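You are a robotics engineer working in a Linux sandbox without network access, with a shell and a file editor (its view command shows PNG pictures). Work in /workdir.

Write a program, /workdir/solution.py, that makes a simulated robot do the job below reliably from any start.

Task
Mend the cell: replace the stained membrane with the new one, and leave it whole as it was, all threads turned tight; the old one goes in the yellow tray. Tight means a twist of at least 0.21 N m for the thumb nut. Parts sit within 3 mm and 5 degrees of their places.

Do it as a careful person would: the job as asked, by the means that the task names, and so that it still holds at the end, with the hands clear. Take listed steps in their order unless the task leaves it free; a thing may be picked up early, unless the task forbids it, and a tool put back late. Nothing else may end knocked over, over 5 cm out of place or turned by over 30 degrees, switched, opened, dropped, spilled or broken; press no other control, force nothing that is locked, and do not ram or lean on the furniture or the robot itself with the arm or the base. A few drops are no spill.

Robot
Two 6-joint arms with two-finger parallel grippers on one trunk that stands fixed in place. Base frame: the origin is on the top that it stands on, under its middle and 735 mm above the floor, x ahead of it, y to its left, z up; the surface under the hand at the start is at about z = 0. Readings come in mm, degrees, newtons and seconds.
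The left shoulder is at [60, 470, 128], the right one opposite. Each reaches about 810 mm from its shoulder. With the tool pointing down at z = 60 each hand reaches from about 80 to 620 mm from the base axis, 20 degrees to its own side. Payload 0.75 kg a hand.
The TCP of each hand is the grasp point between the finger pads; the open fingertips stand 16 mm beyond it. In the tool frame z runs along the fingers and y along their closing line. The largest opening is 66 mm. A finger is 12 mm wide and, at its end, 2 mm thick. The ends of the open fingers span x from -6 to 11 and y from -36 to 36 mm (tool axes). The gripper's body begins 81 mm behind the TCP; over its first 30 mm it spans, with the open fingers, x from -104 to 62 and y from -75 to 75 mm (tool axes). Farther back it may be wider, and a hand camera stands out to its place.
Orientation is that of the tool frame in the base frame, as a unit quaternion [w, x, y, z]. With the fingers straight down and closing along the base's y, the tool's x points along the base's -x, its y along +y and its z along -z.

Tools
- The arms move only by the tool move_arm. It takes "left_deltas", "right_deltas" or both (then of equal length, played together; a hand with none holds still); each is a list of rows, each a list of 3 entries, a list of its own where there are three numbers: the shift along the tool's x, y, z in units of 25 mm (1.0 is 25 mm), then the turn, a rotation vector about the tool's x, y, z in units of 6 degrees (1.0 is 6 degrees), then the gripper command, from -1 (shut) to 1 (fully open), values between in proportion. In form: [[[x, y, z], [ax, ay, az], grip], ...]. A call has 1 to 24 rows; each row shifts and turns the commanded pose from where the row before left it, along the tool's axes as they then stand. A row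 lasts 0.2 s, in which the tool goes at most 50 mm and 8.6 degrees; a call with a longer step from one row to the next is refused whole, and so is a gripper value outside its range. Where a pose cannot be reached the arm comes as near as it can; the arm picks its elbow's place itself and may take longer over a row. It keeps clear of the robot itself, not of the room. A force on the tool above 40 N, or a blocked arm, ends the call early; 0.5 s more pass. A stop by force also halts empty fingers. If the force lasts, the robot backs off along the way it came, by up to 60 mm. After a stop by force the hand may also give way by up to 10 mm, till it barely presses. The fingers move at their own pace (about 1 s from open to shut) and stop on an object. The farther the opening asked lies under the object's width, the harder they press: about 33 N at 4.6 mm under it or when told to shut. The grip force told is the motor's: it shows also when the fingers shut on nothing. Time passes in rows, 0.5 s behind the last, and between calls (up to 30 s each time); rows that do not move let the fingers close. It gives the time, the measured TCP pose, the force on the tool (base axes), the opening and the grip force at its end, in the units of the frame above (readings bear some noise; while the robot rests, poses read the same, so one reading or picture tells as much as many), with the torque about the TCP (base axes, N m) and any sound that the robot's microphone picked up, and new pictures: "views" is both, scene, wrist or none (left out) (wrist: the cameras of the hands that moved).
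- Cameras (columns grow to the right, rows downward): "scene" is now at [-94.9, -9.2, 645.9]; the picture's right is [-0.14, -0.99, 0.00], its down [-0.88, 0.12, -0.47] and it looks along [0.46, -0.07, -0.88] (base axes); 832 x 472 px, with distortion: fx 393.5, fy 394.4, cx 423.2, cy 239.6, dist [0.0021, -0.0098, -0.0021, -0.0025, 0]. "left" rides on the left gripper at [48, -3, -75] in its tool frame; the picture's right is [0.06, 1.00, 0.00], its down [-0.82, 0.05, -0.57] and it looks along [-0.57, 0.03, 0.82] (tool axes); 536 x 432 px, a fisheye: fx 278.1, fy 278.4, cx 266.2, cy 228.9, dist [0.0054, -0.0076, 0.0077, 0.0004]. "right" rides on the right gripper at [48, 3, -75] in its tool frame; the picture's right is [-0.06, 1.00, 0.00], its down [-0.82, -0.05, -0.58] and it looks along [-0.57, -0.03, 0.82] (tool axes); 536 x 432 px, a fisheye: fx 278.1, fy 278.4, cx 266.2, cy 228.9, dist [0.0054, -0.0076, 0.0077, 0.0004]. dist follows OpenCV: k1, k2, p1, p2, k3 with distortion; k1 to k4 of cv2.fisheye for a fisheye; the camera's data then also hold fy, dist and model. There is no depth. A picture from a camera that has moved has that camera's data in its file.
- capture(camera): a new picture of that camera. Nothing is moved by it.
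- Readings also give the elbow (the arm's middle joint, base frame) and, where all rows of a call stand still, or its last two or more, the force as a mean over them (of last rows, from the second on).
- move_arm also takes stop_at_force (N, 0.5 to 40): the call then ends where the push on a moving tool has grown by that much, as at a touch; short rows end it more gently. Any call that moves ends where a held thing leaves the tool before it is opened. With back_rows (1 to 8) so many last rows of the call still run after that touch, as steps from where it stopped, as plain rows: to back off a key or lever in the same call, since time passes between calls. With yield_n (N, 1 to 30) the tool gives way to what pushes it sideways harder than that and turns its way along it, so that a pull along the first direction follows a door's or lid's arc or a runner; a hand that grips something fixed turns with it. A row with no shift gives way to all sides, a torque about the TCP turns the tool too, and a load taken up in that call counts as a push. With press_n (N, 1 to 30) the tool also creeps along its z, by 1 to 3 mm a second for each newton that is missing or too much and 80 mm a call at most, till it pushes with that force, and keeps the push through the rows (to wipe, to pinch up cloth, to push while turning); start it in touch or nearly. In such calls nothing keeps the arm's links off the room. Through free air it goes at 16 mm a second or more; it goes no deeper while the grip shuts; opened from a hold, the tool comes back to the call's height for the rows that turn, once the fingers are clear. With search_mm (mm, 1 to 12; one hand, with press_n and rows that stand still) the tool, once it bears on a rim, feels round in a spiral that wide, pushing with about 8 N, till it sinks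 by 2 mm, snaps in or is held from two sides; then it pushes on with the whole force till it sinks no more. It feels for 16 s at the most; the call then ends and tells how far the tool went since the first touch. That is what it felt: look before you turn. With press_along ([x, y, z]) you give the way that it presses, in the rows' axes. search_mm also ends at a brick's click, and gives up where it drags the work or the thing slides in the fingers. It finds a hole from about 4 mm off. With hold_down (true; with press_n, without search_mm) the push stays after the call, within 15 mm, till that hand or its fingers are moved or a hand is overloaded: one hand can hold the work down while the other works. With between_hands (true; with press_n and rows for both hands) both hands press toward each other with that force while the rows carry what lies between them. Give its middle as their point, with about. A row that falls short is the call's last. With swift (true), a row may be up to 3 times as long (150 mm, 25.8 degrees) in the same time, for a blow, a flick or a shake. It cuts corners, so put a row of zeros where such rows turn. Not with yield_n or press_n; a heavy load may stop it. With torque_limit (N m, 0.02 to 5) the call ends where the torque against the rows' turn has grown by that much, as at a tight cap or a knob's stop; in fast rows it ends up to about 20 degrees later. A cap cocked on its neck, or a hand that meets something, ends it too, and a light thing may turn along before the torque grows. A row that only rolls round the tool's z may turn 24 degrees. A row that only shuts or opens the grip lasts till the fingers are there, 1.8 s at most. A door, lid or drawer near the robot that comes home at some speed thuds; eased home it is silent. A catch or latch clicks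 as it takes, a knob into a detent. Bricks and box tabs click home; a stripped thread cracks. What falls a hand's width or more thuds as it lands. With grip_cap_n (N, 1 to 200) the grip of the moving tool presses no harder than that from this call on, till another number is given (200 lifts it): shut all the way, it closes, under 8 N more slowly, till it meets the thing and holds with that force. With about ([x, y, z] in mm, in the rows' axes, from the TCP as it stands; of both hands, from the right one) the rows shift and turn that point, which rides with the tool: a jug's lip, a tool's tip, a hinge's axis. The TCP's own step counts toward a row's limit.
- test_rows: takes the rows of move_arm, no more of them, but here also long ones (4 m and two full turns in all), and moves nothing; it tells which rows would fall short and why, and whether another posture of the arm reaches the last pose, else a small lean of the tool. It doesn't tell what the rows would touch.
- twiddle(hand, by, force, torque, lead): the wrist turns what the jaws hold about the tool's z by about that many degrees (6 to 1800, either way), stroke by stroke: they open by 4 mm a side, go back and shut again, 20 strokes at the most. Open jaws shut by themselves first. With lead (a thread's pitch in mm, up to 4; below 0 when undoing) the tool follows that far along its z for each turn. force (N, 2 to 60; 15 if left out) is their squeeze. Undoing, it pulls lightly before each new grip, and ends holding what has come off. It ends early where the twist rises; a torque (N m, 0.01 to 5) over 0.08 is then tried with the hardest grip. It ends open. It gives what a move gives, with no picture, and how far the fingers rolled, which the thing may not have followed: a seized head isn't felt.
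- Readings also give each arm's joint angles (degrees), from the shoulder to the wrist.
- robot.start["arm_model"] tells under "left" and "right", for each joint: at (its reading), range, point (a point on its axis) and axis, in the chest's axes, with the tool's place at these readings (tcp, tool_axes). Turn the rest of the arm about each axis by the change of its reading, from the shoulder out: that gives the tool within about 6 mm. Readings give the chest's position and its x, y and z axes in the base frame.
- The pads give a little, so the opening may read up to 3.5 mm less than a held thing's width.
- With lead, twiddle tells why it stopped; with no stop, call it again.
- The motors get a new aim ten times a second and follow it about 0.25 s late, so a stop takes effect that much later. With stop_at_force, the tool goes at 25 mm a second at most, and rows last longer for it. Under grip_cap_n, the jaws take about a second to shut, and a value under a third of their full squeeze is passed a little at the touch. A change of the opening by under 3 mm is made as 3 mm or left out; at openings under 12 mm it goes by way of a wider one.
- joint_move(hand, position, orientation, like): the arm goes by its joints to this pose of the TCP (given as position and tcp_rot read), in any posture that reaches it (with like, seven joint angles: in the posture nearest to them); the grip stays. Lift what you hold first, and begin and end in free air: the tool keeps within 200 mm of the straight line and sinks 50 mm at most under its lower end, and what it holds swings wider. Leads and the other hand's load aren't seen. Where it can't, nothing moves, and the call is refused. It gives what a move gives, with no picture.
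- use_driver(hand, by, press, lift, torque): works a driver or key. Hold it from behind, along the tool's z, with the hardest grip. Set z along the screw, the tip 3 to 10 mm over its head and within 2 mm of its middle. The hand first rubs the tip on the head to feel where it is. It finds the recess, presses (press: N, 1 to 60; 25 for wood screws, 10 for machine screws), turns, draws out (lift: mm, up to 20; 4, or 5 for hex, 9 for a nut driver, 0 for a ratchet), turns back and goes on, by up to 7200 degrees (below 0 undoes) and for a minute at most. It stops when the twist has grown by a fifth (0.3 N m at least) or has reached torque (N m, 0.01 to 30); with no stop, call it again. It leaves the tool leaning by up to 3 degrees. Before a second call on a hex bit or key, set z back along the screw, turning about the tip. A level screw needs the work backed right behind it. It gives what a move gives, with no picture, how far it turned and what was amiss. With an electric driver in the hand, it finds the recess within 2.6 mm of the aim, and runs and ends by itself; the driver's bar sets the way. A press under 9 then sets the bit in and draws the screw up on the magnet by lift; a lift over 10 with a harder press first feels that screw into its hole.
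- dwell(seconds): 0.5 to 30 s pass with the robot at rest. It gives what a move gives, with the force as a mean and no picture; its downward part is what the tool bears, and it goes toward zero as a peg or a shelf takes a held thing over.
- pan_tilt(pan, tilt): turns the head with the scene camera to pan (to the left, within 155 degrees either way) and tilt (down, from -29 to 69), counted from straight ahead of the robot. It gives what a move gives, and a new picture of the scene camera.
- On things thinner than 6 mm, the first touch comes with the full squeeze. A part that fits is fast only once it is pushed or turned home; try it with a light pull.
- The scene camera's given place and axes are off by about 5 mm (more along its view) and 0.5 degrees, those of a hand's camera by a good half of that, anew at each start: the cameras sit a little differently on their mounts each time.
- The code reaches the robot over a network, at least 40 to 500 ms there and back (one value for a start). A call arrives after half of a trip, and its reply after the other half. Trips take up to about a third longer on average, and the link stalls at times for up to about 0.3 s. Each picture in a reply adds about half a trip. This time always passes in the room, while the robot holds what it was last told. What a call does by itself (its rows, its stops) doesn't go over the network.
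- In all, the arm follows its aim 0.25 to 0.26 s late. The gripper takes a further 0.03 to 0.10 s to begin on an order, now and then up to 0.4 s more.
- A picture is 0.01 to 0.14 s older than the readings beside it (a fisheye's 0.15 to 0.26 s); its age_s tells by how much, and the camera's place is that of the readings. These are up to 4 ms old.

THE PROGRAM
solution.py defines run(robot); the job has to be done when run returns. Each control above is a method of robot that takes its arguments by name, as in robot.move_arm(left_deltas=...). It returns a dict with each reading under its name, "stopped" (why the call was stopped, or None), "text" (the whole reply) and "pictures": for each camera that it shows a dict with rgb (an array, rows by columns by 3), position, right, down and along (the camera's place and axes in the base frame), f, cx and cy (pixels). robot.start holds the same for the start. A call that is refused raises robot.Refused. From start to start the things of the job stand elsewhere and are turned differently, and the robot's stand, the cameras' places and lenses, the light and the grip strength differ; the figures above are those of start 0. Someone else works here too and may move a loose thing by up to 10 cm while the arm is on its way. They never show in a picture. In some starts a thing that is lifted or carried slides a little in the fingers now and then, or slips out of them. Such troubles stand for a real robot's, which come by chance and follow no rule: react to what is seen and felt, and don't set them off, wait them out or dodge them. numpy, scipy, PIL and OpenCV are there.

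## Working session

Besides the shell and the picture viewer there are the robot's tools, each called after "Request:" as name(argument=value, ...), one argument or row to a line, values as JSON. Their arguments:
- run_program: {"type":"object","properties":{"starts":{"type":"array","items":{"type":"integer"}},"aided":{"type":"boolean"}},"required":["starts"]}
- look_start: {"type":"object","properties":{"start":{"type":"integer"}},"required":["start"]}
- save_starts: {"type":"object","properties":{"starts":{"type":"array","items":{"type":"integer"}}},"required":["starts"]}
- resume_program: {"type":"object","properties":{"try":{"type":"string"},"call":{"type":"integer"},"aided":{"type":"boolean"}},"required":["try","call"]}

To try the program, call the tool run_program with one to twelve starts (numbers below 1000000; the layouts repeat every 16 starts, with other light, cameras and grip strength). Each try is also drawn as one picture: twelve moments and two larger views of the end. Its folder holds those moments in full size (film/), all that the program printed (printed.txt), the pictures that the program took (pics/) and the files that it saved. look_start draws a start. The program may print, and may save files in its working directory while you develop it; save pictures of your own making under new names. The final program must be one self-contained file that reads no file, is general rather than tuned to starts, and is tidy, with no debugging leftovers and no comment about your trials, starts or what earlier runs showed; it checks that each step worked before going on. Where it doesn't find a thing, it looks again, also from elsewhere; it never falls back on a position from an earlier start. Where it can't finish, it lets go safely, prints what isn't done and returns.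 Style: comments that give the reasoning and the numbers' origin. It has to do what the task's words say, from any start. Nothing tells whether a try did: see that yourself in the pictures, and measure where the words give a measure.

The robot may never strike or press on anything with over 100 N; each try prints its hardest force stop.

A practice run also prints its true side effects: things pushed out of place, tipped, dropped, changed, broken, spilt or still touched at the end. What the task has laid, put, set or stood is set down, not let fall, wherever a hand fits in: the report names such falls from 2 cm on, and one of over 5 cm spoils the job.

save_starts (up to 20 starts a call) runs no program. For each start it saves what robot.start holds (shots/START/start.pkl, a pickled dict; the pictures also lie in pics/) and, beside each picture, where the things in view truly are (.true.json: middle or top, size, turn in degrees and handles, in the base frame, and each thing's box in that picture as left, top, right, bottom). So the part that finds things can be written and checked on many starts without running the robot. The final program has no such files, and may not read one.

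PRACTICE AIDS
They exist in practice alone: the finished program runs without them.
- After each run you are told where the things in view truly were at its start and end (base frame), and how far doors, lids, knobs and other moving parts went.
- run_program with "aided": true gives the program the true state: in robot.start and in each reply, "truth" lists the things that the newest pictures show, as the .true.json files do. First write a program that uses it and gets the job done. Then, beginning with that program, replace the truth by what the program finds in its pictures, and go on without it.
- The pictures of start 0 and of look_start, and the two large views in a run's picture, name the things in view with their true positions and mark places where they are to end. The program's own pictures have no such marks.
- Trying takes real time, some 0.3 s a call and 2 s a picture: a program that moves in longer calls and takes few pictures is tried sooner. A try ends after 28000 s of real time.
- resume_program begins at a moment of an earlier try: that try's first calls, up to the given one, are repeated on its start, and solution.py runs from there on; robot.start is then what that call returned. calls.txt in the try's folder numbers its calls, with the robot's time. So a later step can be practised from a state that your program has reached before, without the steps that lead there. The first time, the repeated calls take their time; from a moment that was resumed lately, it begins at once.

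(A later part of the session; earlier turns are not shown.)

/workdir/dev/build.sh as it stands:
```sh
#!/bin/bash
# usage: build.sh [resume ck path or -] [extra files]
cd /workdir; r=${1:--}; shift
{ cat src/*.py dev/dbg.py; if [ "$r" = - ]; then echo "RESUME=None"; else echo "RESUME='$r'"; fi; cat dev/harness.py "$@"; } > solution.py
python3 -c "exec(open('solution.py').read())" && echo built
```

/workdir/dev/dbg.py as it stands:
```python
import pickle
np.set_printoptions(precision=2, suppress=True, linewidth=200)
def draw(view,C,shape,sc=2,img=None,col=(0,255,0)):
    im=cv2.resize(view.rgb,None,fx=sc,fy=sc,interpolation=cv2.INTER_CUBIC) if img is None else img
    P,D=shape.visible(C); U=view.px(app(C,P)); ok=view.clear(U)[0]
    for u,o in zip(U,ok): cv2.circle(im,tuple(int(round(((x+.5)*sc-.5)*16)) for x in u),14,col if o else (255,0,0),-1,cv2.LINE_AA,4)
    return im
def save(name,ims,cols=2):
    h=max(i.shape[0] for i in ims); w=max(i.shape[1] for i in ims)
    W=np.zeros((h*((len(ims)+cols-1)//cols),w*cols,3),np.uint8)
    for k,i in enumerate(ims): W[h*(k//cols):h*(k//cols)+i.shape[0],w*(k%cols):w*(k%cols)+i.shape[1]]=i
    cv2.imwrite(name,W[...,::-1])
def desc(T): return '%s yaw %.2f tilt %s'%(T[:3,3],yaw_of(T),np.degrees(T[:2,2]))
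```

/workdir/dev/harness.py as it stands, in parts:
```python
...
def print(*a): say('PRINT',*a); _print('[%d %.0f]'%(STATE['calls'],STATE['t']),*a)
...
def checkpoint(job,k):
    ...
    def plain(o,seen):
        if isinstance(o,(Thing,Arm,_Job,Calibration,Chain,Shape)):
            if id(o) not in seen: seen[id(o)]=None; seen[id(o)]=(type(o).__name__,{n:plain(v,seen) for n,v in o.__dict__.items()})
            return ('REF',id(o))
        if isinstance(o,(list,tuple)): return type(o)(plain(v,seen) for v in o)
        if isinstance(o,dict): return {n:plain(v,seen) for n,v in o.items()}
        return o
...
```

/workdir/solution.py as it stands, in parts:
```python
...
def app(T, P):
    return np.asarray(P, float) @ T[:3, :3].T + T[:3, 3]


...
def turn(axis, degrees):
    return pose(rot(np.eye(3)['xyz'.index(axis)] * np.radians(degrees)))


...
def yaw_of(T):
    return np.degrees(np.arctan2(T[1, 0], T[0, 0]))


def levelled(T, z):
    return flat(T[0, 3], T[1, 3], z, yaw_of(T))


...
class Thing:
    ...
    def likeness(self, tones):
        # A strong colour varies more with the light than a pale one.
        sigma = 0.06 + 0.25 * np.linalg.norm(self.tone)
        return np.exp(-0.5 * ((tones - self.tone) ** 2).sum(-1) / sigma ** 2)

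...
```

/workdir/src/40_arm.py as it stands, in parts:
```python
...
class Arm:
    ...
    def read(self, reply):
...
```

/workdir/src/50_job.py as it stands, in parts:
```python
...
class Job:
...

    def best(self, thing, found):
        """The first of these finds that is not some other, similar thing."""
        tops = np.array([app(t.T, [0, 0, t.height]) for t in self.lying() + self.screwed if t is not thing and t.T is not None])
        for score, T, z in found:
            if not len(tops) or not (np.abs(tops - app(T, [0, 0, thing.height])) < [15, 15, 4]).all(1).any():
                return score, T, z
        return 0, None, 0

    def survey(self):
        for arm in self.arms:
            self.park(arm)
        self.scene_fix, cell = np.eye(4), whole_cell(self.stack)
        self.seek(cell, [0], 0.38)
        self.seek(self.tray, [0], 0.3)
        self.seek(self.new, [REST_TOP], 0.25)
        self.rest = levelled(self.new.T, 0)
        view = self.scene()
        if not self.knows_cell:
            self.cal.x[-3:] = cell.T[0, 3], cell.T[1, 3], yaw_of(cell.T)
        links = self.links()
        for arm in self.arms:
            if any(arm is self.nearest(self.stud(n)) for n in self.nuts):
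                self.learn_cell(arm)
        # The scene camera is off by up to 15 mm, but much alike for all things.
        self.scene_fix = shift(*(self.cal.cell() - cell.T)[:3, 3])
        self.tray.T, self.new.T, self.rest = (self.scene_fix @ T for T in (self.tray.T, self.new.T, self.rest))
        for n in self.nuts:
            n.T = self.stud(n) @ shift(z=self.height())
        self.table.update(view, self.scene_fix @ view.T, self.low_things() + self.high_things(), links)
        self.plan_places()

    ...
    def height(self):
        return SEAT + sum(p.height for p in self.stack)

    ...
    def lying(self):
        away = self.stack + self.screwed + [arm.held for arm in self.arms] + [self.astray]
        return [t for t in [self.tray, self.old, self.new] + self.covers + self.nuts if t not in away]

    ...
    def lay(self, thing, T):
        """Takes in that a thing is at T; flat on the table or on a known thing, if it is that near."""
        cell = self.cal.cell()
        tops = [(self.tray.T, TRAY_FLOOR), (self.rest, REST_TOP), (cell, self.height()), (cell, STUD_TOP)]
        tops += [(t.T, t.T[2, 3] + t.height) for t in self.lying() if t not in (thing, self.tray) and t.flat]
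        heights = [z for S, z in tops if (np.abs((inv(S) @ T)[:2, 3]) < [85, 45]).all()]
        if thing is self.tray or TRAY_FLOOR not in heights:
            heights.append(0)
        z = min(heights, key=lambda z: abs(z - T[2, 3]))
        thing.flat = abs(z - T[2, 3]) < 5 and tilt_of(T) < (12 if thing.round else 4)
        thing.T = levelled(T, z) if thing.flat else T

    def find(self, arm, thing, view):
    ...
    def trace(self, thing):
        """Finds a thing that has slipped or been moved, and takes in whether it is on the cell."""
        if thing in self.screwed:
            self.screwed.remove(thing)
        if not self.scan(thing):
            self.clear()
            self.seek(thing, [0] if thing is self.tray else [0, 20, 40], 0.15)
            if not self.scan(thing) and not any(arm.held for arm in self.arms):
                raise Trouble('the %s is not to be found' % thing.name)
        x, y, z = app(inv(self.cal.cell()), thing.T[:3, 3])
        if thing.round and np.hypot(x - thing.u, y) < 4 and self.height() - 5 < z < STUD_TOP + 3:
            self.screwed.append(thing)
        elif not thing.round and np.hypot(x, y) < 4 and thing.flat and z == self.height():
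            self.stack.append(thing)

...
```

Request:
run_program(
  starts=[7,6,2,3,10,0,5,8,11,12,13,14],
  aided=true,
)

```text
start 7: the program ran to its end; ended at 0 s after 0 calls; force stops 0; side effects: none; picture: runs/014_start7/film.png
truly, at the start (base frame, mm): new membrane middle [162.0, 220.0, 21.0], turned -77.0 degrees; seal frame middle [260.0, 35.0, 51.0], turned -90.0 degrees; feed spacer middle [260.0, 35.0, 57.0], turned -90.0 degrees; cover block middle [260.0, 35.0, 69.0], turned -90.0 degrees; clamp plate middle [260.0, 35.0, 81.0], turned -90.0 degrees; thumb nut middle [260.0, 87.0, 93.0], turned -90.0 degrees; thumb nut middle [260.0, -17.0, 93.0], turned -90.0 degrees; stained membrane middle [260.0, 35.0, 45.0], turned -90.0 degrees; yellow tray inside top [180.0, -200.0, 4.0], turned -90.0 degrees; cell leaflet middle [454.0, 35.0, 133.0], turned -90.0 degrees; membrane rest middle [162.0, 220.0, 9.0], turned -77.0 degrees; tray middle [180.0, -200.0, 14.0], turned -90.0 degrees; model leaflet middle [570.0, -291.0, 133.0], turned 0.0 degrees; box leaflet middle [570.0, 362.0, 133.0], turned -180.0 degrees
truly, at the end (base frame, mm): new membrane middle [162.0, 220.0, 21.0], turned -77.0 degrees; seal frame middle [260.0, 35.0, 51.0], turned -90.0 degrees; feed spacer middle [260.0, 35.0, 57.0], turned -90.0 degrees; cover block middle [260.0, 35.0, 69.0], turned -90.0 degrees; clamp plate middle [260.0, 35.0, 81.0], turned -90.0 degrees; thumb nut middle [260.0, 87.0, 93.0], turned -90.0 degrees; thumb nut middle [260.0, -17.0, 93.0], turned -90.0 degrees; stained membrane middle [260.0, 35.0, 45.0], turned -90.0 degrees; yellow tray inside top [180.0, -200.0, 4.0], turned -90.0 degrees; cell leaflet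 middle [454.0, 35.0, 133.0], turned -90.0 degrees; membrane rest middle [162.0, 220.0, 9.0], turned -77.0 degrees; tray middle [180.0, -200.0, 14.0], turned -90.0 degrees; model leaflet middle [570.0, -291.0, 133.0], turned 0.0 degrees; box leaflet middle [570.0, 362.0, 133.0], turned -180.0 degrees
EXC ne 1730, in g
    if k>first or not resume: checkpoint(job,k)
                              ~~~~~~~~~~^^^^^^^
  File "solution.py", line 1699, in checkpoint
    pickle.dump((root,seen,k,STATE['calls']),open('ck_%s.pkl'%k,'wb'))
    ~~~~~~~~~~~^^^^^^^^^^^^^^^^^^^^^^^^^^^^^^^^^^^^^^^^^^^^^^^^^^^^^^^
_pickle.PicklingError: Can't pickle <class '<run_path>.Table'>: import of module '<run_path>' failed

start 6: the program ran to its end; ended at 0 s after 0 calls; force stops 0; side effects: none; picture: runs/014_start6/film.png
truly, at the start (base frame, mm): new membrane middle [246.0, 262.0, 21.0], turned -94.0 degrees; seal frame middle [310.0, 35.0, 51.0], turned -90.0 degrees; feed spacer middle [310.0, 35.0, 57.0], turned -90.0 degrees; cover block middle [310.0, 35.0, 69.0], turned -90.0 degrees; clamp plate middle [310.0, 35.0, 81.0], turned -90.0 degrees; thumb nut middle [310.0, 87.0, 93.0], turned -90.0 degrees; thumb nut middle [310.0, -17.0, 93.0], turned -90.0 degrees; stained membrane middle [310.0, 35.0, 45.0], turned -90.0 degrees; yellow tray inside top [230.0, -200.0, 4.0], turned -90.0 degrees; cell leaflet middle [481.0, 36.0, 133.0], turned -92.0 degrees; tray middle [230.0, -200.0, 14.0], turned -90.0 degrees; membrane rest middle [246.0, 262.0, 9.0], turned -94.0 degrees; model leaflet middle [620.0, -291.0, 133.0], turned 0.0 degrees; box leaflet middle [620.0, 362.0, 133.0], turned -180.0 degrees; oxygen stem middle [319.0, -500.0, 53.0],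 turned 90.0 degrees; oxygen stem middle [382.0, -500.0, 53.0], turned 90.0 degrees
truly, at the end (base frame, mm): new membrane middle [246.0, 262.0, 21.0], turned -94.0 degrees; seal frame middle [310.0, 35.0, 51.0], turned -90.0 degrees; feed spacer middle [310.0, 35.0, 57.0], turned -90.0 degrees; cover block middle [310.0, 35.0, 69.0], turned -90.0 degrees; clamp plate middle [310.0, 35.0, 81.0], turned -90.0 degrees; thumb nut middle [310.0, 87.0, 93.0], turned -90.0 degrees; thumb nut middle [310.0, -17.0, 93.0], turned -90.0 degrees; stained membrane middle [310.0, 35.0, 45.0], turned -90.0 degrees; yellow tray inside top [230.0, -200.0, 4.0], turned -90.0 degrees; cell leaflet middle [481.0, 36.0, 133.0], turned -92.0 degrees; tray middle [230.0, -200.0, 14.0], turned -90.0 degrees; membrane rest middle [246.0, 262.0, 9.0], turned -94.0 degrees; model leaflet middle [620.0, -291.0, 133.0], turned 0.0 degrees; box leaflet middle [620.0, 362.0, 133.0], turned -180.0 degrees; oxygen stem middle [319.0, -500.0, 53.0], turned 90.0 degrees; oxygen stem middle [382.0, -500.0, 53.0], turned 90.0 degrees
EXC ne 1730, in g
    if k>first or not resume: checkpoint(job,k)
                              ~~~~~~~~~~^^^^^^^
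  File "solution.py", line 1699, in checkpoint
    pickle.dump((root,seen,k,STATE['calls']),open('ck_%s.pkl'%k,'wb'))
    ~~~~~~~~~~~^^^^^^^^^^^^^^^^^^^^^^^^^^^^^^^^^^^^^^^^^^^^^^^^^^^^^^^
_pickle.PicklingError: Can't pickle <class '<run_path>.Table'>: import of module '<run_path>' failed

start 2: the program ran to its end; ended at 0 s after 0 calls; force stops 0; side effects: none; picture: runs/014_start2/film.png
truly, at the start (base frame, mm): new membrane middle [132.0, 50.0, 21.0], turned -59.0 degrees; seal frame middle [310.0, -65.0, 51.0], turned -90.0 degrees; feed spacer middle [310.0, -65.0, 57.0], turned -90.0 degrees; cover block middle [310.0, -65.0, 69.0], turned -90.0 degrees; clamp plate middle [310.0, -65.0, 81.0], turned -90.0 degrees; thumb nut middle [310.0, -13.0, 93.0], turned -90.0 degrees; thumb nut middle [310.0, -117.0, 93.0], turned -90.0 degrees; stained membrane middle [310.0, -65.0, 45.0], turned -90.0 degrees; yellow tray inside top [230.0, -300.0, 4.0], turned -90.0 degrees; tray middle [230.0, -300.0, 14.0], turned -90.0 degrees; cell leaflet middle [506.0, -63.0, 133.0], turned -91.0 degrees; membrane rest middle [132.0, 50.0, 9.0], turned -59.0 degrees; oxygen stem middle [318.0, -600.0, 53.0], turned 90.0 degrees; oxygen stem middle [382.0, -600.0, 53.0], turned 90.0 degrees; oxygen stem middle [255.0, -600.0, 53.0], turned 90.0 degrees; model leaflet middle [620.0, -391.0, 133.0], turned 0.0 degrees
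truly, at the end (base frame, mm): new membrane middle [132.0, 50.0, 21.0], turned -59.0 degrees; seal frame middle [310.0, -65.0, 51.0], turned -90.0 degrees; feed spacer middle [310.0, -65.0, 57.0], turned -90.0 degrees; cover block middle [310.0, -65.0, 69.0], turned -90.0 degrees; clamp plate middle [310.0, -65.0, 81.0], turned -90.0 degrees; thumb nut middle [310.0, -13.0, 93.0], turned -90.0 degrees; thumb nut middle [310.0, -117.0, 93.0], turned -90.0 degrees; stained membrane middle [310.0, -65.0, 45.0], turned -90.0 degrees; yellow tray inside top [230.0, -300.0, 4.0], turned -90.0 degrees; tray middle [230.0, -300.0, 14.0], turned -90.0 degrees; cell leaflet middle [506.0, -63.0, 133.0], turned -91.0 degrees; membrane rest middle [132.0, 50.0, 9.0], turned -59.0 degrees; oxygen stem middle [318.0, -600.0, 53.0], turned 90.0 degrees; oxygen stem middle [382.0, -600.0, 53.0], turned 90.0 degrees; oxygen stem middle [255.0, -600.0, 53.0], turned 90.0 degrees; model leaflet middle [620.0, -391.0, 133.0], turned 0.0 degrees
EXC ne 1730, in g
    if k>first or not resume: checkpoint(job,k)
                              ~~~~~~~~~~^^^^^^^
  File "solution.py", line 1699, in checkpoint
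    pickle.dump((root,seen,k,STATE['calls']),open('ck_%s.pkl'%k,'wb'))
    ~~~~~~~~~~~^^^^^^^^^^^^^^^^^^^^^^^^^^^^^^^^^^^^^^^^^^^^^^^^^^^^^^^
_pickle.PicklingError: Can't pickle <class '<run_path>.Table'>: import of module '<run_path>' failed

start 3: the program ran to its end; ended at 0 s after 0 calls; force stops 0; side effects: none; picture: runs/014_start3/film.png
truly, at the start (base frame, mm): new membrane middle [215.0, 335.0, 21.0], turned -109.0 degrees; seal frame middle [260.0, 85.0, 51.0], turned -90.0 degrees; feed spacer middle [260.0, 85.0, 57.0], turned -90.0 degrees; cover block middle [260.0, 85.0, 69.0], turned -90.0 degrees; clamp plate middle [260.0, 85.0, 81.0], turned -90.0 degrees; thumb nut middle [260.0, 137.0, 93.0], turned -90.0 degrees; thumb nut middle [260.0, 33.0, 93.0], turned -90.0 degrees; stained membrane middle [260.0, 85.0, 45.0], turned -90.0 degrees; yellow tray inside top [180.0, -150.0, 4.0], turned -90.0 degrees; oxygen stem middle [332.0, -450.0, 53.0], turned 90.0 degrees; oxygen stem middle [268.0, -450.0, 53.0], turned 90.0 degrees; oxygen stem middle [395.0, -450.0, 53.0], turned 90.0 degrees; oxygen stem middle [205.0, -450.0, 53.0], turned 90.0 degrees; titanium ball middle [300.0, -530.0, 49.0], turned 0.0 degrees; spacer tube middle [349.0, -530.0, 44.0], turned 0.0 degrees; spacer tube middle [251.0, -530.0, 44.0], turned 0.0 degrees
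truly, at the end (base frame, mm): new membrane middle [215.0, 335.0, 21.0], turned -109.0 degrees; seal frame middle [260.0, 85.0, 51.0], turned -90.0 degrees; feed spacer middle [260.0, 85.0, 57.0], turned -90.0 degrees; cover block middle [260.0, 85.0, 69.0], turned -90.0 degrees; clamp plate middle [260.0, 85.0, 81.0], turned -90.0 degrees; thumb nut middle [260.0, 137.0, 93.0], turned -90.0 degrees; thumb nut middle [260.0, 33.0, 93.0], turned -90.0 degrees; stained membrane middle [260.0, 85.0, 45.0], turned -90.0 degrees; yellow tray inside top [180.0, -150.0, 4.0], turned -90.0 degrees; oxygen stem middle [332.0, -450.0, 53.0], turned 90.0 degrees; oxygen stem middle [268.0, -450.0, 53.0], turned 90.0 degrees; oxygen stem middle [395.0, -450.0, 53.0], turned 90.0 degrees; oxygen stem middle [205.0, -450.0, 53.0], turned 90.0 degrees; titanium ball middle [300.0, -530.0, 49.0], turned 0.0 degrees; spacer tube middle [349.0, -530.0, 44.0], turned 0.0 degrees; spacer tube middle [251.0, -530.0, 44.0], turned 0.0 degrees
EXC ne 1730, in g
    if k>first or not resume: checkpoint(job,k)
                              ~~~~~~~~~~^^^^^^^
  File "solution.py", line 1699, in checkpoint
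    pickle.dump((root,seen,k,STATE['calls']),open('ck_%s.pkl'%k,'wb'))
    ~~~~~~~~~~~^^^^^^^^^^^^^^^^^^^^^^^^^^^^^^^^^^^^^^^^^^^^^^^^^^^^^^^
_pickle.PicklingError: Can't pickle <class '<run_path>.Table'>: import of module '<run_path>' failed

start 10: the program ran to its end; ended at 0 s after 0 calls; force stops 0; side effects: none; picture: runs/014_start10/film.png
truly, at the start (base frame, mm): new membrane middle [117.0, 100.0, 21.0], turned -81.0 degrees; seal frame middle [310.0, -65.0, 51.0], turned -90.0 degrees; feed spacer middle [310.0, -65.0, 57.0], turned -90.0 degrees; cover block middle [310.0, -65.0, 69.0], turned -90.0 degrees; clamp plate middle [310.0, -65.0, 81.0], turned -90.0 degrees; thumb nut middle [310.0, -13.0, 93.0], turned -90.0 degrees; thumb nut middle [310.0, -117.0, 93.0], turned -90.0 degrees; stained membrane middle [310.0, -65.0, 45.0], turned -90.0 degrees; yellow tray inside top [230.0, -300.0, 4.0], turned -90.0 degrees; cell leaflet middle [504.0, -65.0, 133.0], turned -90.0 degrees; membrane rest middle [117.0, 100.0, 9.0], turned -81.0 degrees; tray middle [230.0, -300.0, 14.0], turned -90.0 degrees; oxygen stem middle [319.0, -600.0, 53.0], turned 90.0 degrees; oxygen stem middle [255.0, -600.0, 53.0], turned 90.0 degrees; oxygen stem middle [382.0, -600.0, 53.0], turned 90.0 degrees; model leaflet middle [620.0, -391.0, 133.0], turned 0.0 degrees
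truly, at the end (base frame, mm): new membrane middle [117.0, 100.0, 21.0], turned -81.0 degrees; seal frame middle [310.0, -65.0, 51.0], turned -90.0 degrees; feed spacer middle [310.0, -65.0, 57.0], turned -90.0 degrees; cover block middle [310.0, -65.0, 69.0], turned -90.0 degrees; clamp plate middle [310.0, -65.0, 81.0], turned -90.0 degrees; thumb nut middle [310.0, -13.0, 93.0], turned -90.0 degrees; thumb nut middle [310.0, -117.0, 93.0], turned -90.0 degrees; stained membrane middle [310.0, -65.0, 45.0], turned -90.0 degrees; yellow tray inside top [230.0, -300.0, 4.0], turned -90.0 degrees; cell leaflet middle [504.0, -65.0, 133.0], turned -90.0 degrees; membrane rest middle [117.0, 100.0, 9.0], turned -81.0 degrees; tray middle [230.0, -300.0, 14.0], turned -90.0 degrees; oxygen stem middle [319.0, -600.0, 53.0], turned 90.0 degrees; oxygen stem middle [255.0, -600.0, 53.0], turned 90.0 degrees; oxygen stem middle [382.0, -600.0, 53.0], turned 90.0 degrees; model leaflet middle [620.0, -391.0, 133.0], turned 0.0 degrees
EXC ne 1730, in g
    if k>first or not resume: checkpoint(job,k)
                              ~~~~~~~~~~^^^^^^^
  File "solution.py", line 1699, in checkpoint
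    pickle.dump((root,seen,k,STATE['calls']),open('ck_%s.pkl'%k,'wb'))
    ~~~~~~~~~~~^^^^^^^^^^^^^^^^^^^^^^^^^^^^^^^^^^^^^^^^^^^^^^^^^^^^^^^
_pickle.PicklingError: Can't pickle <class '<run_path>.Table'>: import of module '<run_path>' failed

start 0: the program ran to its end; ended at 0 s after 0 calls; force stops 0; side effects: none; picture: runs/014_start0/film.png
truly, at the start (base frame, mm): new membrane middle [153.0, 152.0, 21.0], turned -56.0 degrees; seal frame middle [310.0, -65.0, 51.0], turned -90.0 degrees; feed spacer middle [310.0, -65.0, 57.0], turned -90.0 degrees; cover block middle [310.0, -65.0, 69.0], turned -90.0 degrees; clamp plate middle [310.0, -65.0, 81.0], turned -90.0 degrees; thumb nut middle [310.0, -13.0, 93.0], turned -90.0 degrees; thumb nut middle [310.0, -117.0, 93.0], turned -90.0 degrees; stained membrane middle [310.0, -65.0, 45.0], turned -90.0 degrees; yellow tray inside top [230.0, -300.0, 4.0], turned -90.0 degrees; cell leaflet middle [488.0, -63.0, 133.0], turned -89.0 degrees; tray middle [230.0, -300.0, 14.0], turned -90.0 degrees; membrane rest middle [153.0, 152.0, 9.0], turned -56.0 degrees; model leaflet middle [620.0, -391.0, 133.0], turned 0.0 degrees; oxygen stem middle [382.0, -600.0, 53.0], turned 90.0 degrees; oxygen stem middle [318.0, -600.0, 53.0], turned 90.0 degrees; oxygen stem middle [445.0, -600.0, 53.0], turned 90.0 degrees
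truly, at the end (base frame, mm): new membrane middle [153.0, 152.0, 21.0], turned -56.0 degrees; seal frame middle [310.0, -65.0, 51.0], turned -90.0 degrees; feed spacer middle [310.0, -65.0, 57.0], turned -90.0 degrees; cover block middle [310.0, -65.0, 69.0], turned -90.0 degrees; clamp plate middle [310.0, -65.0, 81.0], turned -90.0 degrees; thumb nut middle [310.0, -13.0, 93.0], turned -90.0 degrees; thumb nut middle [310.0, -117.0, 93.0], turned -90.0 degrees; stained membrane middle [310.0, -65.0, 45.0], turned -90.0 degrees; yellow tray inside top [230.0, -300.0, 4.0], turned -90.0 degrees; cell leaflet middle [488.0, -63.0, 133.0], turned -89.0 degrees; tray middle [230.0, -300.0, 14.0], turned -90.0 degrees; membrane rest middle [153.0, 152.0, 9.0], turned -56.0 degrees; model leaflet middle [620.0, -391.0, 133.0], turned 0.0 degrees; oxygen stem middle [382.0, -600.0, 53.0], turned 90.0 degrees; oxygen stem middle [318.0, -600.0, 53.0], turned 90.0 degrees; oxygen stem middle [445.0, -600.0, 53.0], turned 90.0 degrees
EXC ne 1730, in g
    if k>first or not resume: checkpoint(job,k)
                              ~~~~~~~~~~^^^^^^^
  File "solution.py", line 1699, in checkpoint
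    pickle.dump((root,seen,k,STATE['calls']),open('ck_%s.pkl'%k,'wb'))
    ~~~~~~~~~~~^^^^^^^^^^^^^^^^^^^^^^^^^^^^^^^^^^^^^^^^^^^^^^^^^^^^^^^
_pickle.PicklingError: Can't pickle <class '<run_path>.Table'>: import of module '<run_path>' failed

start 5: the program ran to its end; ended at 0 s after 0 calls; force stops 0; side effects: none; picture: runs/014_start5/film.png
truly, at the start (base frame, mm): new membrane middle [84.0, 194.0, 21.0], turned -127.0 degrees; seal frame middle [260.0, -15.0, 51.0], turned -90.0 degrees; feed spacer middle [260.0, -15.0, 57.0], turned -90.0 degrees; cover block middle [260.0, -15.0, 69.0], turned -90.0 degrees; clamp plate middle [260.0, -15.0, 81.0], turned -90.0 degrees; thumb nut middle [260.0, 37.0, 93.0], turned -90.0 degrees; thumb nut middle [260.0, -67.0, 93.0], turned -90.0 degrees; stained membrane middle [260.0, -15.0, 45.0], turned -90.0 degrees; yellow tray inside top [180.0, -250.0, 4.0], turned -90.0 degrees; cell leaflet middle [424.0, -14.0, 133.0], turned -92.0 degrees; tray middle [180.0, -250.0, 14.0], turned -90.0 degrees; model leaflet middle [570.0, -341.0, 133.0], turned 0.0 degrees; membrane rest middle [84.0, 194.0, 9.0], turned -127.0 degrees; oxygen stem middle [332.0, -550.0, 53.0], turned 90.0 degrees; oxygen stem middle [395.0, -550.0, 53.0], turned 90.0 degrees; oxygen stem middle [268.0, -550.0, 53.0], turned 90.0 degrees
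truly, at the end (base frame, mm): new membrane middle [84.0, 194.0, 21.0], turned -127.0 degrees; seal frame middle [260.0, -15.0, 51.0], turned -90.0 degrees; feed spacer middle [260.0, -15.0, 57.0], turned -90.0 degrees; cover block middle [260.0, -15.0, 69.0], turned -90.0 degrees; clamp plate middle [260.0, -15.0, 81.0], turned -90.0 degrees; thumb nut middle [260.0, 37.0, 93.0], turned -90.0 degrees; thumb nut middle [260.0, -67.0, 93.0], turned -90.0 degrees; stained membrane middle [260.0, -15.0, 45.0], turned -90.0 degrees; yellow tray inside top [180.0, -250.0, 4.0], turned -90.0 degrees; cell leaflet middle [424.0, -14.0, 133.0], turned -92.0 degrees; tray middle [180.0, -250.0, 14.0], turned -90.0 degrees; model leaflet middle [570.0, -341.0, 133.0], turned 0.0 degrees; membrane rest middle [84.0, 194.0, 9.0], turned -127.0 degrees; oxygen stem middle [332.0, -550.0, 53.0], turned 90.0 degrees; oxygen stem middle [395.0, -550.0, 53.0], turned 90.0 degrees; oxygen stem middle [268.0, -550.0, 53.0], turned 90.0 degrees
EXC ne 1730, in g
    if k>first or not resume: checkpoint(job,k)
                              ~~~~~~~~~~^^^^^^^
  File "solution.py", line 1699, in checkpoint
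    pickle.dump((root,seen,k,STATE['calls']),open('ck_%s.pkl'%k,'wb'))
    ~~~~~~~~~~~^^^^^^^^^^^^^^^^^^^^^^^^^^^^^^^^^^^^^^^^^^^^^^^^^^^^^^^
_pickle.PicklingError: Can't pickle <class '<run_path>.Table'>: import of module '<run_path>' failed

start 8: the program ran to its end; ended at 0 s after 0 calls; force stops 0; side effects: none; picture: runs/014_start8/film.png
truly, at the start (base frame, mm): new membrane middle [185.0, 268.0, 21.0], turned -68.0 degrees; seal frame middle [310.0, 35.0, 51.0], turned -90.0 degrees; feed spacer middle [310.0, 35.0, 57.0], turned -90.0 degrees; cover block middle [310.0, 35.0, 69.0], turned -90.0 degrees; clamp plate middle [310.0, 35.0, 81.0], turned -90.0 degrees; thumb nut middle [310.0, 87.0, 93.0], turned -90.0 degrees; thumb nut middle [310.0, -17.0, 93.0], turned -90.0 degrees; stained membrane middle [310.0, 35.0, 45.0], turned -90.0 degrees; yellow tray inside top [230.0, -200.0, 4.0], turned -90.0 degrees; cell leaflet middle [504.0, 35.0, 133.0], turned -90.0 degrees; membrane rest middle [185.0, 268.0, 9.0], turned -68.0 degrees; tray middle [230.0, -200.0, 14.0], turned -90.0 degrees; model leaflet middle [620.0, -291.0, 133.0], turned 0.0 degrees; box leaflet middle [620.0, 362.0, 133.0], turned -180.0 degrees; oxygen stem middle [319.0, -500.0, 53.0], turned 90.0 degrees; oxygen stem middle [382.0, -500.0, 53.0], turned 90.0 degrees
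truly, at the end (base frame, mm): new membrane middle [185.0, 268.0, 21.0], turned -68.0 degrees; seal frame middle [310.0, 35.0, 51.0], turned -90.0 degrees; feed spacer middle [310.0, 35.0, 57.0], turned -90.0 degrees; cover block middle [310.0, 35.0, 69.0], turned -90.0 degrees; clamp plate middle [310.0, 35.0, 81.0], turned -90.0 degrees; thumb nut middle [310.0, 87.0, 93.0], turned -90.0 degrees; thumb nut middle [310.0, -17.0, 93.0], turned -90.0 degrees; stained membrane middle [310.0, 35.0, 45.0], turned -90.0 degrees; yellow tray inside top [230.0, -200.0, 4.0], turned -90.0 degrees; cell leaflet middle [504.0, 35.0, 133.0], turned -90.0 degrees; membrane rest middle [185.0, 268.0, 9.0], turned -68.0 degrees; tray middle [230.0, -200.0, 14.0], turned -90.0 degrees; model leaflet middle [620.0, -291.0, 133.0], turned 0.0 degrees; box leaflet middle [620.0, 362.0, 133.0], turned -180.0 degrees; oxygen stem middle [319.0, -500.0, 53.0], turned 90.0 degrees; oxygen stem middle [382.0, -500.0, 53.0], turned 90.0 degrees
EXC ne 1730, in g
    if k>first or not resume: checkpoint(job,k)
                              ~~~~~~~~~~^^^^^^^
  File "solution.py", line 1699, in checkpoint
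    pickle.dump((root,seen,k,STATE['calls']),open('ck_%s.pkl'%k,'wb'))
    ~~~~~~~~~~~^^^^^^^^^^^^^^^^^^^^^^^^^^^^^^^^^^^^^^^^^^^^^^^^^^^^^^^
_pickle.PicklingError: Can't pickle <class '<run_path>.Table'>: import of module '<run_path>' failed

start 11: the program ran to its end; ended at 0 s after 0 calls; force stops 0; side effects: none; picture: runs/014_start11/film.png
truly, at the start (base frame, mm): new membrane middle [136.0, 170.0, 21.0], turned -124.0 degrees; seal frame middle [260.0, 35.0, 51.0], turned -90.0 degrees; feed spacer middle [260.0, 35.0, 57.0], turned -90.0 degrees; cover block middle [260.0, 35.0, 69.0], turned -90.0 degrees; clamp plate middle [260.0, 35.0, 81.0], turned -90.0 degrees; thumb nut middle [260.0, 87.0, 93.0], turned -90.0 degrees; thumb nut middle [260.0, -17.0, 93.0], turned -90.0 degrees; stained membrane middle [260.0, 35.0, 45.0], turned -90.0 degrees; yellow tray inside top [180.0, -200.0, 4.0], turned -90.0 degrees; cell leaflet middle [465.0, 37.0, 133.0], turned -89.0 degrees; tray middle [180.0, -200.0, 14.0], turned -90.0 degrees; membrane rest middle [136.0, 170.0, 9.0], turned -124.0 degrees; model leaflet middle [570.0, -291.0, 133.0], turned 0.0 degrees; box leaflet middle [570.0, 362.0, 133.0], turned -180.0 degrees; oxygen stem middle [332.0, -500.0, 53.0], turned 90.0 degrees; oxygen stem middle [269.0, -500.0, 53.0], turned 90.0 degrees
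truly, at the end (base frame, mm): new membrane middle [136.0, 170.0, 21.0], turned -124.0 degrees; seal frame middle [260.0, 35.0, 51.0], turned -90.0 degrees; feed spacer middle [260.0, 35.0, 57.0], turned -90.0 degrees; cover block middle [260.0, 35.0, 69.0], turned -90.0 degrees; clamp plate middle [260.0, 35.0, 81.0], turned -90.0 degrees; thumb nut middle [260.0, 87.0, 93.0], turned -90.0 degrees; thumb nut middle [260.0, -17.0, 93.0], turned -90.0 degrees; stained membrane middle [260.0, 35.0, 45.0], turned -90.0 degrees; yellow tray inside top [180.0, -200.0, 4.0], turned -90.0 degrees; cell leaflet middle [465.0, 37.0, 133.0], turned -89.0 degrees; tray middle [180.0, -200.0, 14.0], turned -90.0 degrees; membrane rest middle [136.0, 170.0, 9.0], turned -124.0 degrees; model leaflet middle [570.0, -291.0, 133.0], turned 0.0 degrees; box leaflet middle [570.0, 362.0, 133.0], turned -180.0 degrees; oxygen stem middle [332.0, -500.0, 53.0], turned 90.0 degrees; oxygen stem middle [269.0, -500.0, 53.0], turned 90.0 degrees
EXC ne 1730, in g
    if k>first or not resume: checkpoint(job,k)
                              ~~~~~~~~~~^^^^^^^
  File "solution.py", line 1699, in checkpoint
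    pickle.dump((root,seen,k,STATE['calls']),open('ck_%s.pkl'%k,'wb'))
    ~~~~~~~~~~~^^^^^^^^^^^^^^^^^^^^^^^^^^^^^^^^^^^^^^^^^^^^^^^^^^^^^^^
_pickle.PicklingError: Can't pickle <class '<run_path>.Table'>: import of module '<run_path>' failed

start 12: the program ran to its end; ended at 0 s after 0 calls; force stops 0; side effects: none; picture: runs/014_start12/film.png
truly, at the start (base frame, mm): new membrane middle [113.0, 222.0, 21.0], turned -122.0 degrees; seal frame middle [310.0, 85.0, 51.0], turned -90.0 degrees; feed spacer middle [310.0, 85.0, 57.0], turned -90.0 degrees; cover block middle [310.0, 85.0, 69.0], turned -90.0 degrees; clamp plate middle [310.0, 85.0, 81.0], turned -90.0 degrees; thumb nut middle [310.0, 137.0, 93.0], turned -90.0 degrees; thumb nut middle [310.0, 33.0, 93.0], turned -90.0 degrees; stained membrane middle [310.0, 85.0, 45.0], turned -90.0 degrees; yellow tray inside top [230.0, -150.0, 4.0], turned -90.0 degrees; tray middle [230.0, -150.0, 14.0], turned -90.0 degrees; cell leaflet middle [529.0, 86.0, 133.0], turned -90.0 degrees; box leaflet middle [620.0, 411.0, 133.0], turned -180.0 degrees; brown sample box right front ear middle [456.0, 564.0, 2.0], turned to -0.0 degrees (shut 90.0, open 0.0); membrane rest middle [113.0, 222.0, 9.0], turned -122.0 degrees; desiccant pot middle [300.0, 620.0, 10.0], turned 175.0 degrees; brown sample box right side middle [558.0, 564.0, 2.0], turned to -0.0 degrees (shut 90.0, open 0.0)
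truly, at the end (base frame, mm): new membrane middle [113.0, 222.0, 21.0], turned -122.0 degrees; seal frame middle [310.0, 85.0, 51.0], turned -90.0 degrees; feed spacer middle [310.0, 85.0, 57.0], turned -90.0 degrees; cover block middle [310.0, 85.0, 69.0], turned -90.0 degrees; clamp plate middle [310.0, 85.0, 81.0], turned -90.0 degrees; thumb nut middle [310.0, 137.0, 93.0], turned -90.0 degrees; thumb nut middle [310.0, 33.0, 93.0], turned -90.0 degrees; stained membrane middle [310.0, 85.0, 45.0], turned -90.0 degrees; yellow tray inside top [230.0, -150.0, 4.0], turned -90.0 degrees; tray middle [230.0, -150.0, 14.0], turned -90.0 degrees; cell leaflet middle [529.0, 86.0, 133.0], turned -90.0 degrees; box leaflet middle [620.0, 411.0, 133.0], turned -180.0 degrees; brown sample box right front ear middle [456.0, 564.0, 2.0], turned to -0.0 degrees (shut 90.0, open 0.0); membrane rest middle [113.0, 222.0, 9.0], turned -122.0 degrees; desiccant pot middle [300.0, 620.0, 10.0], turned 175.0 degrees; brown sample box right side middle [558.0, 564.0, 2.0], turned to -0.0 degrees (shut 90.0, open 0.0)
truly, parts that move: brown sample box right front ear turns from 90 (shut) to 0 (open) degrees: -0 at the start, -0 to -0 on the way, -0 at the end; brown sample box right side turns from 90 (shut) to 0 (open) degrees: -0 at the start, -0 to -0 on the way, -0 at the end
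EXC ne 1730, in g
    if k>first or not resume: checkpoint(job,k)
                              ~~~~~~~~~~^^^^^^^
  File "solution.py", line 1699, in checkpoint
    pickle.dump((root,seen,k,STATE['calls']),open('ck_%s.pkl'%k,'wb'))
    ~~~~~~~~~~~^^^^^^^^^^^^^^^^^^^^^^^^^^^^^^^^^^^^^^^^^^^^^^^^^^^^^^^
_pickle.PicklingError: Can't pickle <class '<run_path>.Table'>: import of module '<run_path>' failed

start 13: the program ran to its end; ended at 0 s after 0 calls; force stops 0; side effects: none; picture: runs/014_start13/film.png
truly, at the start (base frame, mm): new membrane middle [295.0, 264.0, 21.0], turned -80.0 degrees; seal frame middle [310.0, -15.0, 51.0], turned -90.0 degrees; feed spacer middle [310.0, -15.0, 57.0], turned -90.0 degrees; cover block middle [310.0, -15.0, 69.0], turned -90.0 degrees; clamp plate middle [310.0, -15.0, 81.0], turned -90.0 degrees; thumb nut middle [310.0, 37.0, 93.0], turned -90.0 degrees; thumb nut middle [310.0, -67.0, 93.0], turned -90.0 degrees; stained membrane middle [310.0, -15.0, 45.0], turned -90.0 degrees; yellow tray inside top [230.0, -250.0, 4.0], turned -90.0 degrees; tray middle [230.0, -250.0, 14.0], turned -90.0 degrees; membrane rest middle [295.0, 264.0, 9.0], turned -80.0 degrees; cell leaflet middle [504.0, -15.0, 133.0], turned -90.0 degrees; box leaflet middle [620.0, 311.0, 133.0], turned -180.0 degrees; model leaflet middle [620.0, -341.0, 133.0], turned 0.0 degrees; oxygen stem middle [318.0, -550.0, 53.0], turned 90.0 degrees; oxygen stem middle [255.0, -550.0, 53.0], turned 90.0 degrees
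truly, at the end (base frame, mm): new membrane middle [295.0, 264.0, 21.0], turned -80.0 degrees; seal frame middle [310.0, -15.0, 51.0], turned -90.0 degrees; feed spacer middle [310.0, -15.0, 57.0], turned -90.0 degrees; cover block middle [310.0, -15.0, 69.0], turned -90.0 degrees; clamp plate middle [310.0, -15.0, 81.0], turned -90.0 degrees; thumb nut middle [310.0, 37.0, 93.0], turned -90.0 degrees; thumb nut middle [310.0, -67.0, 93.0], turned -90.0 degrees; stained membrane middle [310.0, -15.0, 45.0], turned -90.0 degrees; yellow tray inside top [230.0, -250.0, 4.0], turned -90.0 degrees; tray middle [230.0, -250.0, 14.0], turned -90.0 degrees; membrane rest middle [295.0, 264.0, 9.0], turned -80.0 degrees; cell leaflet middle [504.0, -15.0, 133.0], turned -90.0 degrees; box leaflet middle [620.0, 311.0, 133.0], turned -180.0 degrees; model leaflet middle [620.0, -341.0, 133.0], turned 0.0 degrees; oxygen stem middle [318.0, -550.0, 53.0], turned 90.0 degrees; oxygen stem middle [255.0, -550.0, 53.0], turned 90.0 degrees
EXC ne 1730, in g
    if k>first or not resume: checkpoint(job,k)
                              ~~~~~~~~~~^^^^^^^
  File "solution.py", line 1699, in checkpoint
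    pickle.dump((root,seen,k,STATE['calls']),open('ck_%s.pkl'%k,'wb'))
    ~~~~~~~~~~~^^^^^^^^^^^^^^^^^^^^^^^^^^^^^^^^^^^^^^^^^^^^^^^^^^^^^^^
_pickle.PicklingError: Can't pickle <class '<run_path>.Table'>: import of module '<run_path>' failed

start 14: the program ran to its end; ended at 0 s after 0 calls; force stops 0; side effects: none; picture: runs/014_start14/film.png
truly, at the start (base frame, mm): new membrane middle [237.0, 323.0, 21.0], turned -117.0 degrees; seal frame middle [310.0, 35.0, 51.0], turned -90.0 degrees; feed spacer middle [310.0, 35.0, 57.0], turned -90.0 degrees; cover block middle [310.0, 35.0, 69.0], turned -90.0 degrees; clamp plate middle [310.0, 35.0, 81.0], turned -90.0 degrees; thumb nut middle [310.0, 87.0, 93.0], turned -90.0 degrees; thumb nut middle [310.0, -17.0, 93.0], turned -90.0 degrees; stained membrane middle [310.0, 35.0, 45.0], turned -90.0 degrees; yellow tray inside top [230.0, -200.0, 4.0], turned -90.0 degrees; cell leaflet middle [491.0, 37.0, 133.0], turned -91.0 degrees; tray middle [230.0, -200.0, 14.0], turned -90.0 degrees; membrane rest middle [237.0, 323.0, 9.0], turned -117.0 degrees; model leaflet middle [620.0, -291.0, 133.0], turned 0.0 degrees; box leaflet middle [620.0, 362.0, 133.0], turned -180.0 degrees; oxygen stem middle [319.0, -500.0, 53.0], turned 90.0 degrees; oxygen stem middle [382.0, -500.0, 53.0], turned 90.0 degrees
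truly, at the end (base frame, mm): new membrane middle [237.0, 323.0, 21.0], turned -117.0 degrees; seal frame middle [310.0, 35.0, 51.0], turned -90.0 degrees; feed spacer middle [310.0, 35.0, 57.0], turned -90.0 degrees; cover block middle [310.0, 35.0, 69.0], turned -90.0 degrees; clamp plate middle [310.0, 35.0, 81.0], turned -90.0 degrees; thumb nut middle [310.0, 87.0, 93.0], turned -90.0 degrees; thumb nut middle [310.0, -17.0, 93.0], turned -90.0 degrees; stained membrane middle [310.0, 35.0, 45.0], turned -90.0 degrees; yellow tray inside top [230.0, -200.0, 4.0], turned -90.0 degrees; cell leaflet middle [491.0, 37.0, 133.0], turned -91.0 degrees; tray middle [230.0, -200.0, 14.0], turned -90.0 degrees; membrane rest middle [237.0, 323.0, 9.0], turned -117.0 degrees; model leaflet middle [620.0, -291.0, 133.0], turned 0.0 degrees; box leaflet middle [620.0, 362.0, 133.0], turned -180.0 degrees; oxygen stem middle [319.0, -500.0, 53.0], turned 90.0 degrees; oxygen stem middle [382.0, -500.0, 53.0], turned 90.0 degrees
EXC ne 1730, in g
    if k>first or not resume: checkpoint(job,k)
                              ~~~~~~~~~~^^^^^^^
  File "solution.py", line 1699, in checkpoint
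    pickle.dump((root,seen,k,STATE['calls']),open('ck_%s.pkl'%k,'wb'))
    ~~~~~~~~~~~^^^^^^^^^^^^^^^^^^^^^^^^^^^^^^^^^^^^^^^^^^^^^^^^^^^^^^^
_pickle.PicklingError: Can't pickle <class '<run_path>.Table'>: import of module '<run_path>' failed
```

```bash
cd /workdir; sed -i 's/(Thing,Arm,_Job,Calibration,Chain,Shape)/(Thing,Arm,_Job,Calibration,Chain,Shape,Table)/' dev/harness.py; dev/build.sh -; python3 -m pyflakes --version; cat > dev/lint.py <<'EOF'
import ast,sys,glob,builtins,re
src=''.join(open(f).read() for f in sorted(glob.glob('/workdir/src/*.py')))
t=ast.parse(src)
defs={n.name for n in ast.walk(t) if isinstance(n,(ast.FunctionDef,ast.ClassDef))}
stored={n.id for n in ast.walk(t) if isinstance(n,ast.Name) and isinstance(n.ctx,ast.Store)}|{a.arg for n in ast.walk(t) if isinstance(n,ast.arguments) for a in n.args+n.kwonlyargs+[x for x in (n.vararg,n.kwarg) if x]}
imp={(a.asname or a.name) for n in ast.walk(t) if isinstance(n,(ast.Import,ast.ImportFrom)) for a in n.names}|{n.name for n in ast.walk(t) if isinstance(n,ast.ExceptHandler)}
loads={n.id for n in ast.walk(t) if isinstance(n,ast.Name) and isinstance(n.ctx,ast.Load)}
print('undefined',loads-defs-stored-imp-set(dir(builtins)))
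attrs={n.attr for n in ast.walk(t) if isinstance(n,ast.Attribute) and isinstance(n.ctx,ast.Load)}
sattrs={n.attr for n in ast.walk(t) if isinstance(n,ast.Attribute) and isinstance(n.ctx,ast.Store)}
print('unused defs',defs-loads-attrs-{'__init__','run'}, 'unused attrs',sattrs-attrs,'unused names',{x for x in stored-loads if x!='_'})
own={n.attr for n in ast.walk(t) if isinstance(n,ast.Attribute) and isinstance(n.value,ast.Name) and n.value.id in('self','arm','job','thing','view')}
print('unknown attrs',own-defs-sattrs-stored)
print('long lines',[i+1 for i,l in enumerate(src.split('\n')) if len(l)>120])
EOF
python3 dev/lint.py
```

```text
built
undefined set()
unused defs {'wrap', 'like', 'ray'} unused attrs {'limits', 'reply', 'force'} unused names {'TIP_X', 'PER_ARM', 'MOST_TRIM'}
unknown attrs set()
long lines [954, 1014, 1025, 1067, 1315, 1534]
python3.13: No module named pyflakes
```

```bash
cd /workdir; python3 - <<'EOF'
s=open('src/50_job.py').read()
def sub(a,b,new):
    global s
    i=s.index(a); j=s.index(b,i)
    s=s[:i]+new+s[j:]
sub("    def best(self","    def survey(self",'''    def best(self, thing, found):
        """The first of these finds that is not another thing of much the same colour."""
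        alike = [t for t in self.lying() + self.screwed
                 if t is not thing and t.T is not None and thing.likeness(t.tone) > 0.1]
        for score, T, z in found:
            top = app(T, [0, 0, thing.height])
            if not any((np.abs(app(t.T, [0, 0, t.height]) - top) < [15, 15, 8]).all() for t in alike):
                return score, T, z
        return 0, None, 0

''')
s=s.replace('''        thing.T = levelled(T, z) if thing.flat else T
''','''        if thing.round:  # it stays turned as suits the hand
            T = T @ turn('z', yaw_of(thing.T) - yaw_of(T))
        thing.T = levelled(T, z) if thing.flat else T
''')
s=s.replace("and thing.flat and z == self.height():","and thing.flat and abs(z - self.height()) < 1:")
open('src/50_job.py','w').write(s)
EOF
dev/build.sh -; python3 - <<'EOF'
# smoke test of the harness up to the first checkpoint, with a start's saved data
import pickle,os
os.makedirs('/tmp/sm',exist_ok=True); os.chdir('/tmp/sm')
g={}; exec(open('/workdir/solution.py').read(),g)
class R:
    start=pickle.load(open('/workdir/shots/3/start.pkl','rb'))
    class Refused(Exception): pass
g['run'](R()); print(open('log.txt').read()[-300:], os.listdir('.'))
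EOF
```

```text
built
EXC   File "<string>", line 1736, in g
  File "<string>", line 1035, in survey
  File "<string>", line 998, in park
  File "<string>", line 993, in travel
  File "<string>", line 810, in go
  File "<string>", line 1645, in <lambda>
  File "<string>", line 1681, in _
  File "<string>", line 784, in play
  File "<string>", line 1617, in __getattr__
AttributeError: 'R' object has no attribute 'move_arm'

8, in park
  File "<string>", line 993, in travel
  File "<string>", line 810, in go
  File "<string>", line 1645, in <lambda>
  File "<string>", line 1681, in _
  File "<string>", line 784, in play
  File "<string>", line 1617, in __getattr__
AttributeError: 'R' object has no attribute 'move_arm'

 ['log.txt', 'ck_0.pkl', 'log.pkl']
```

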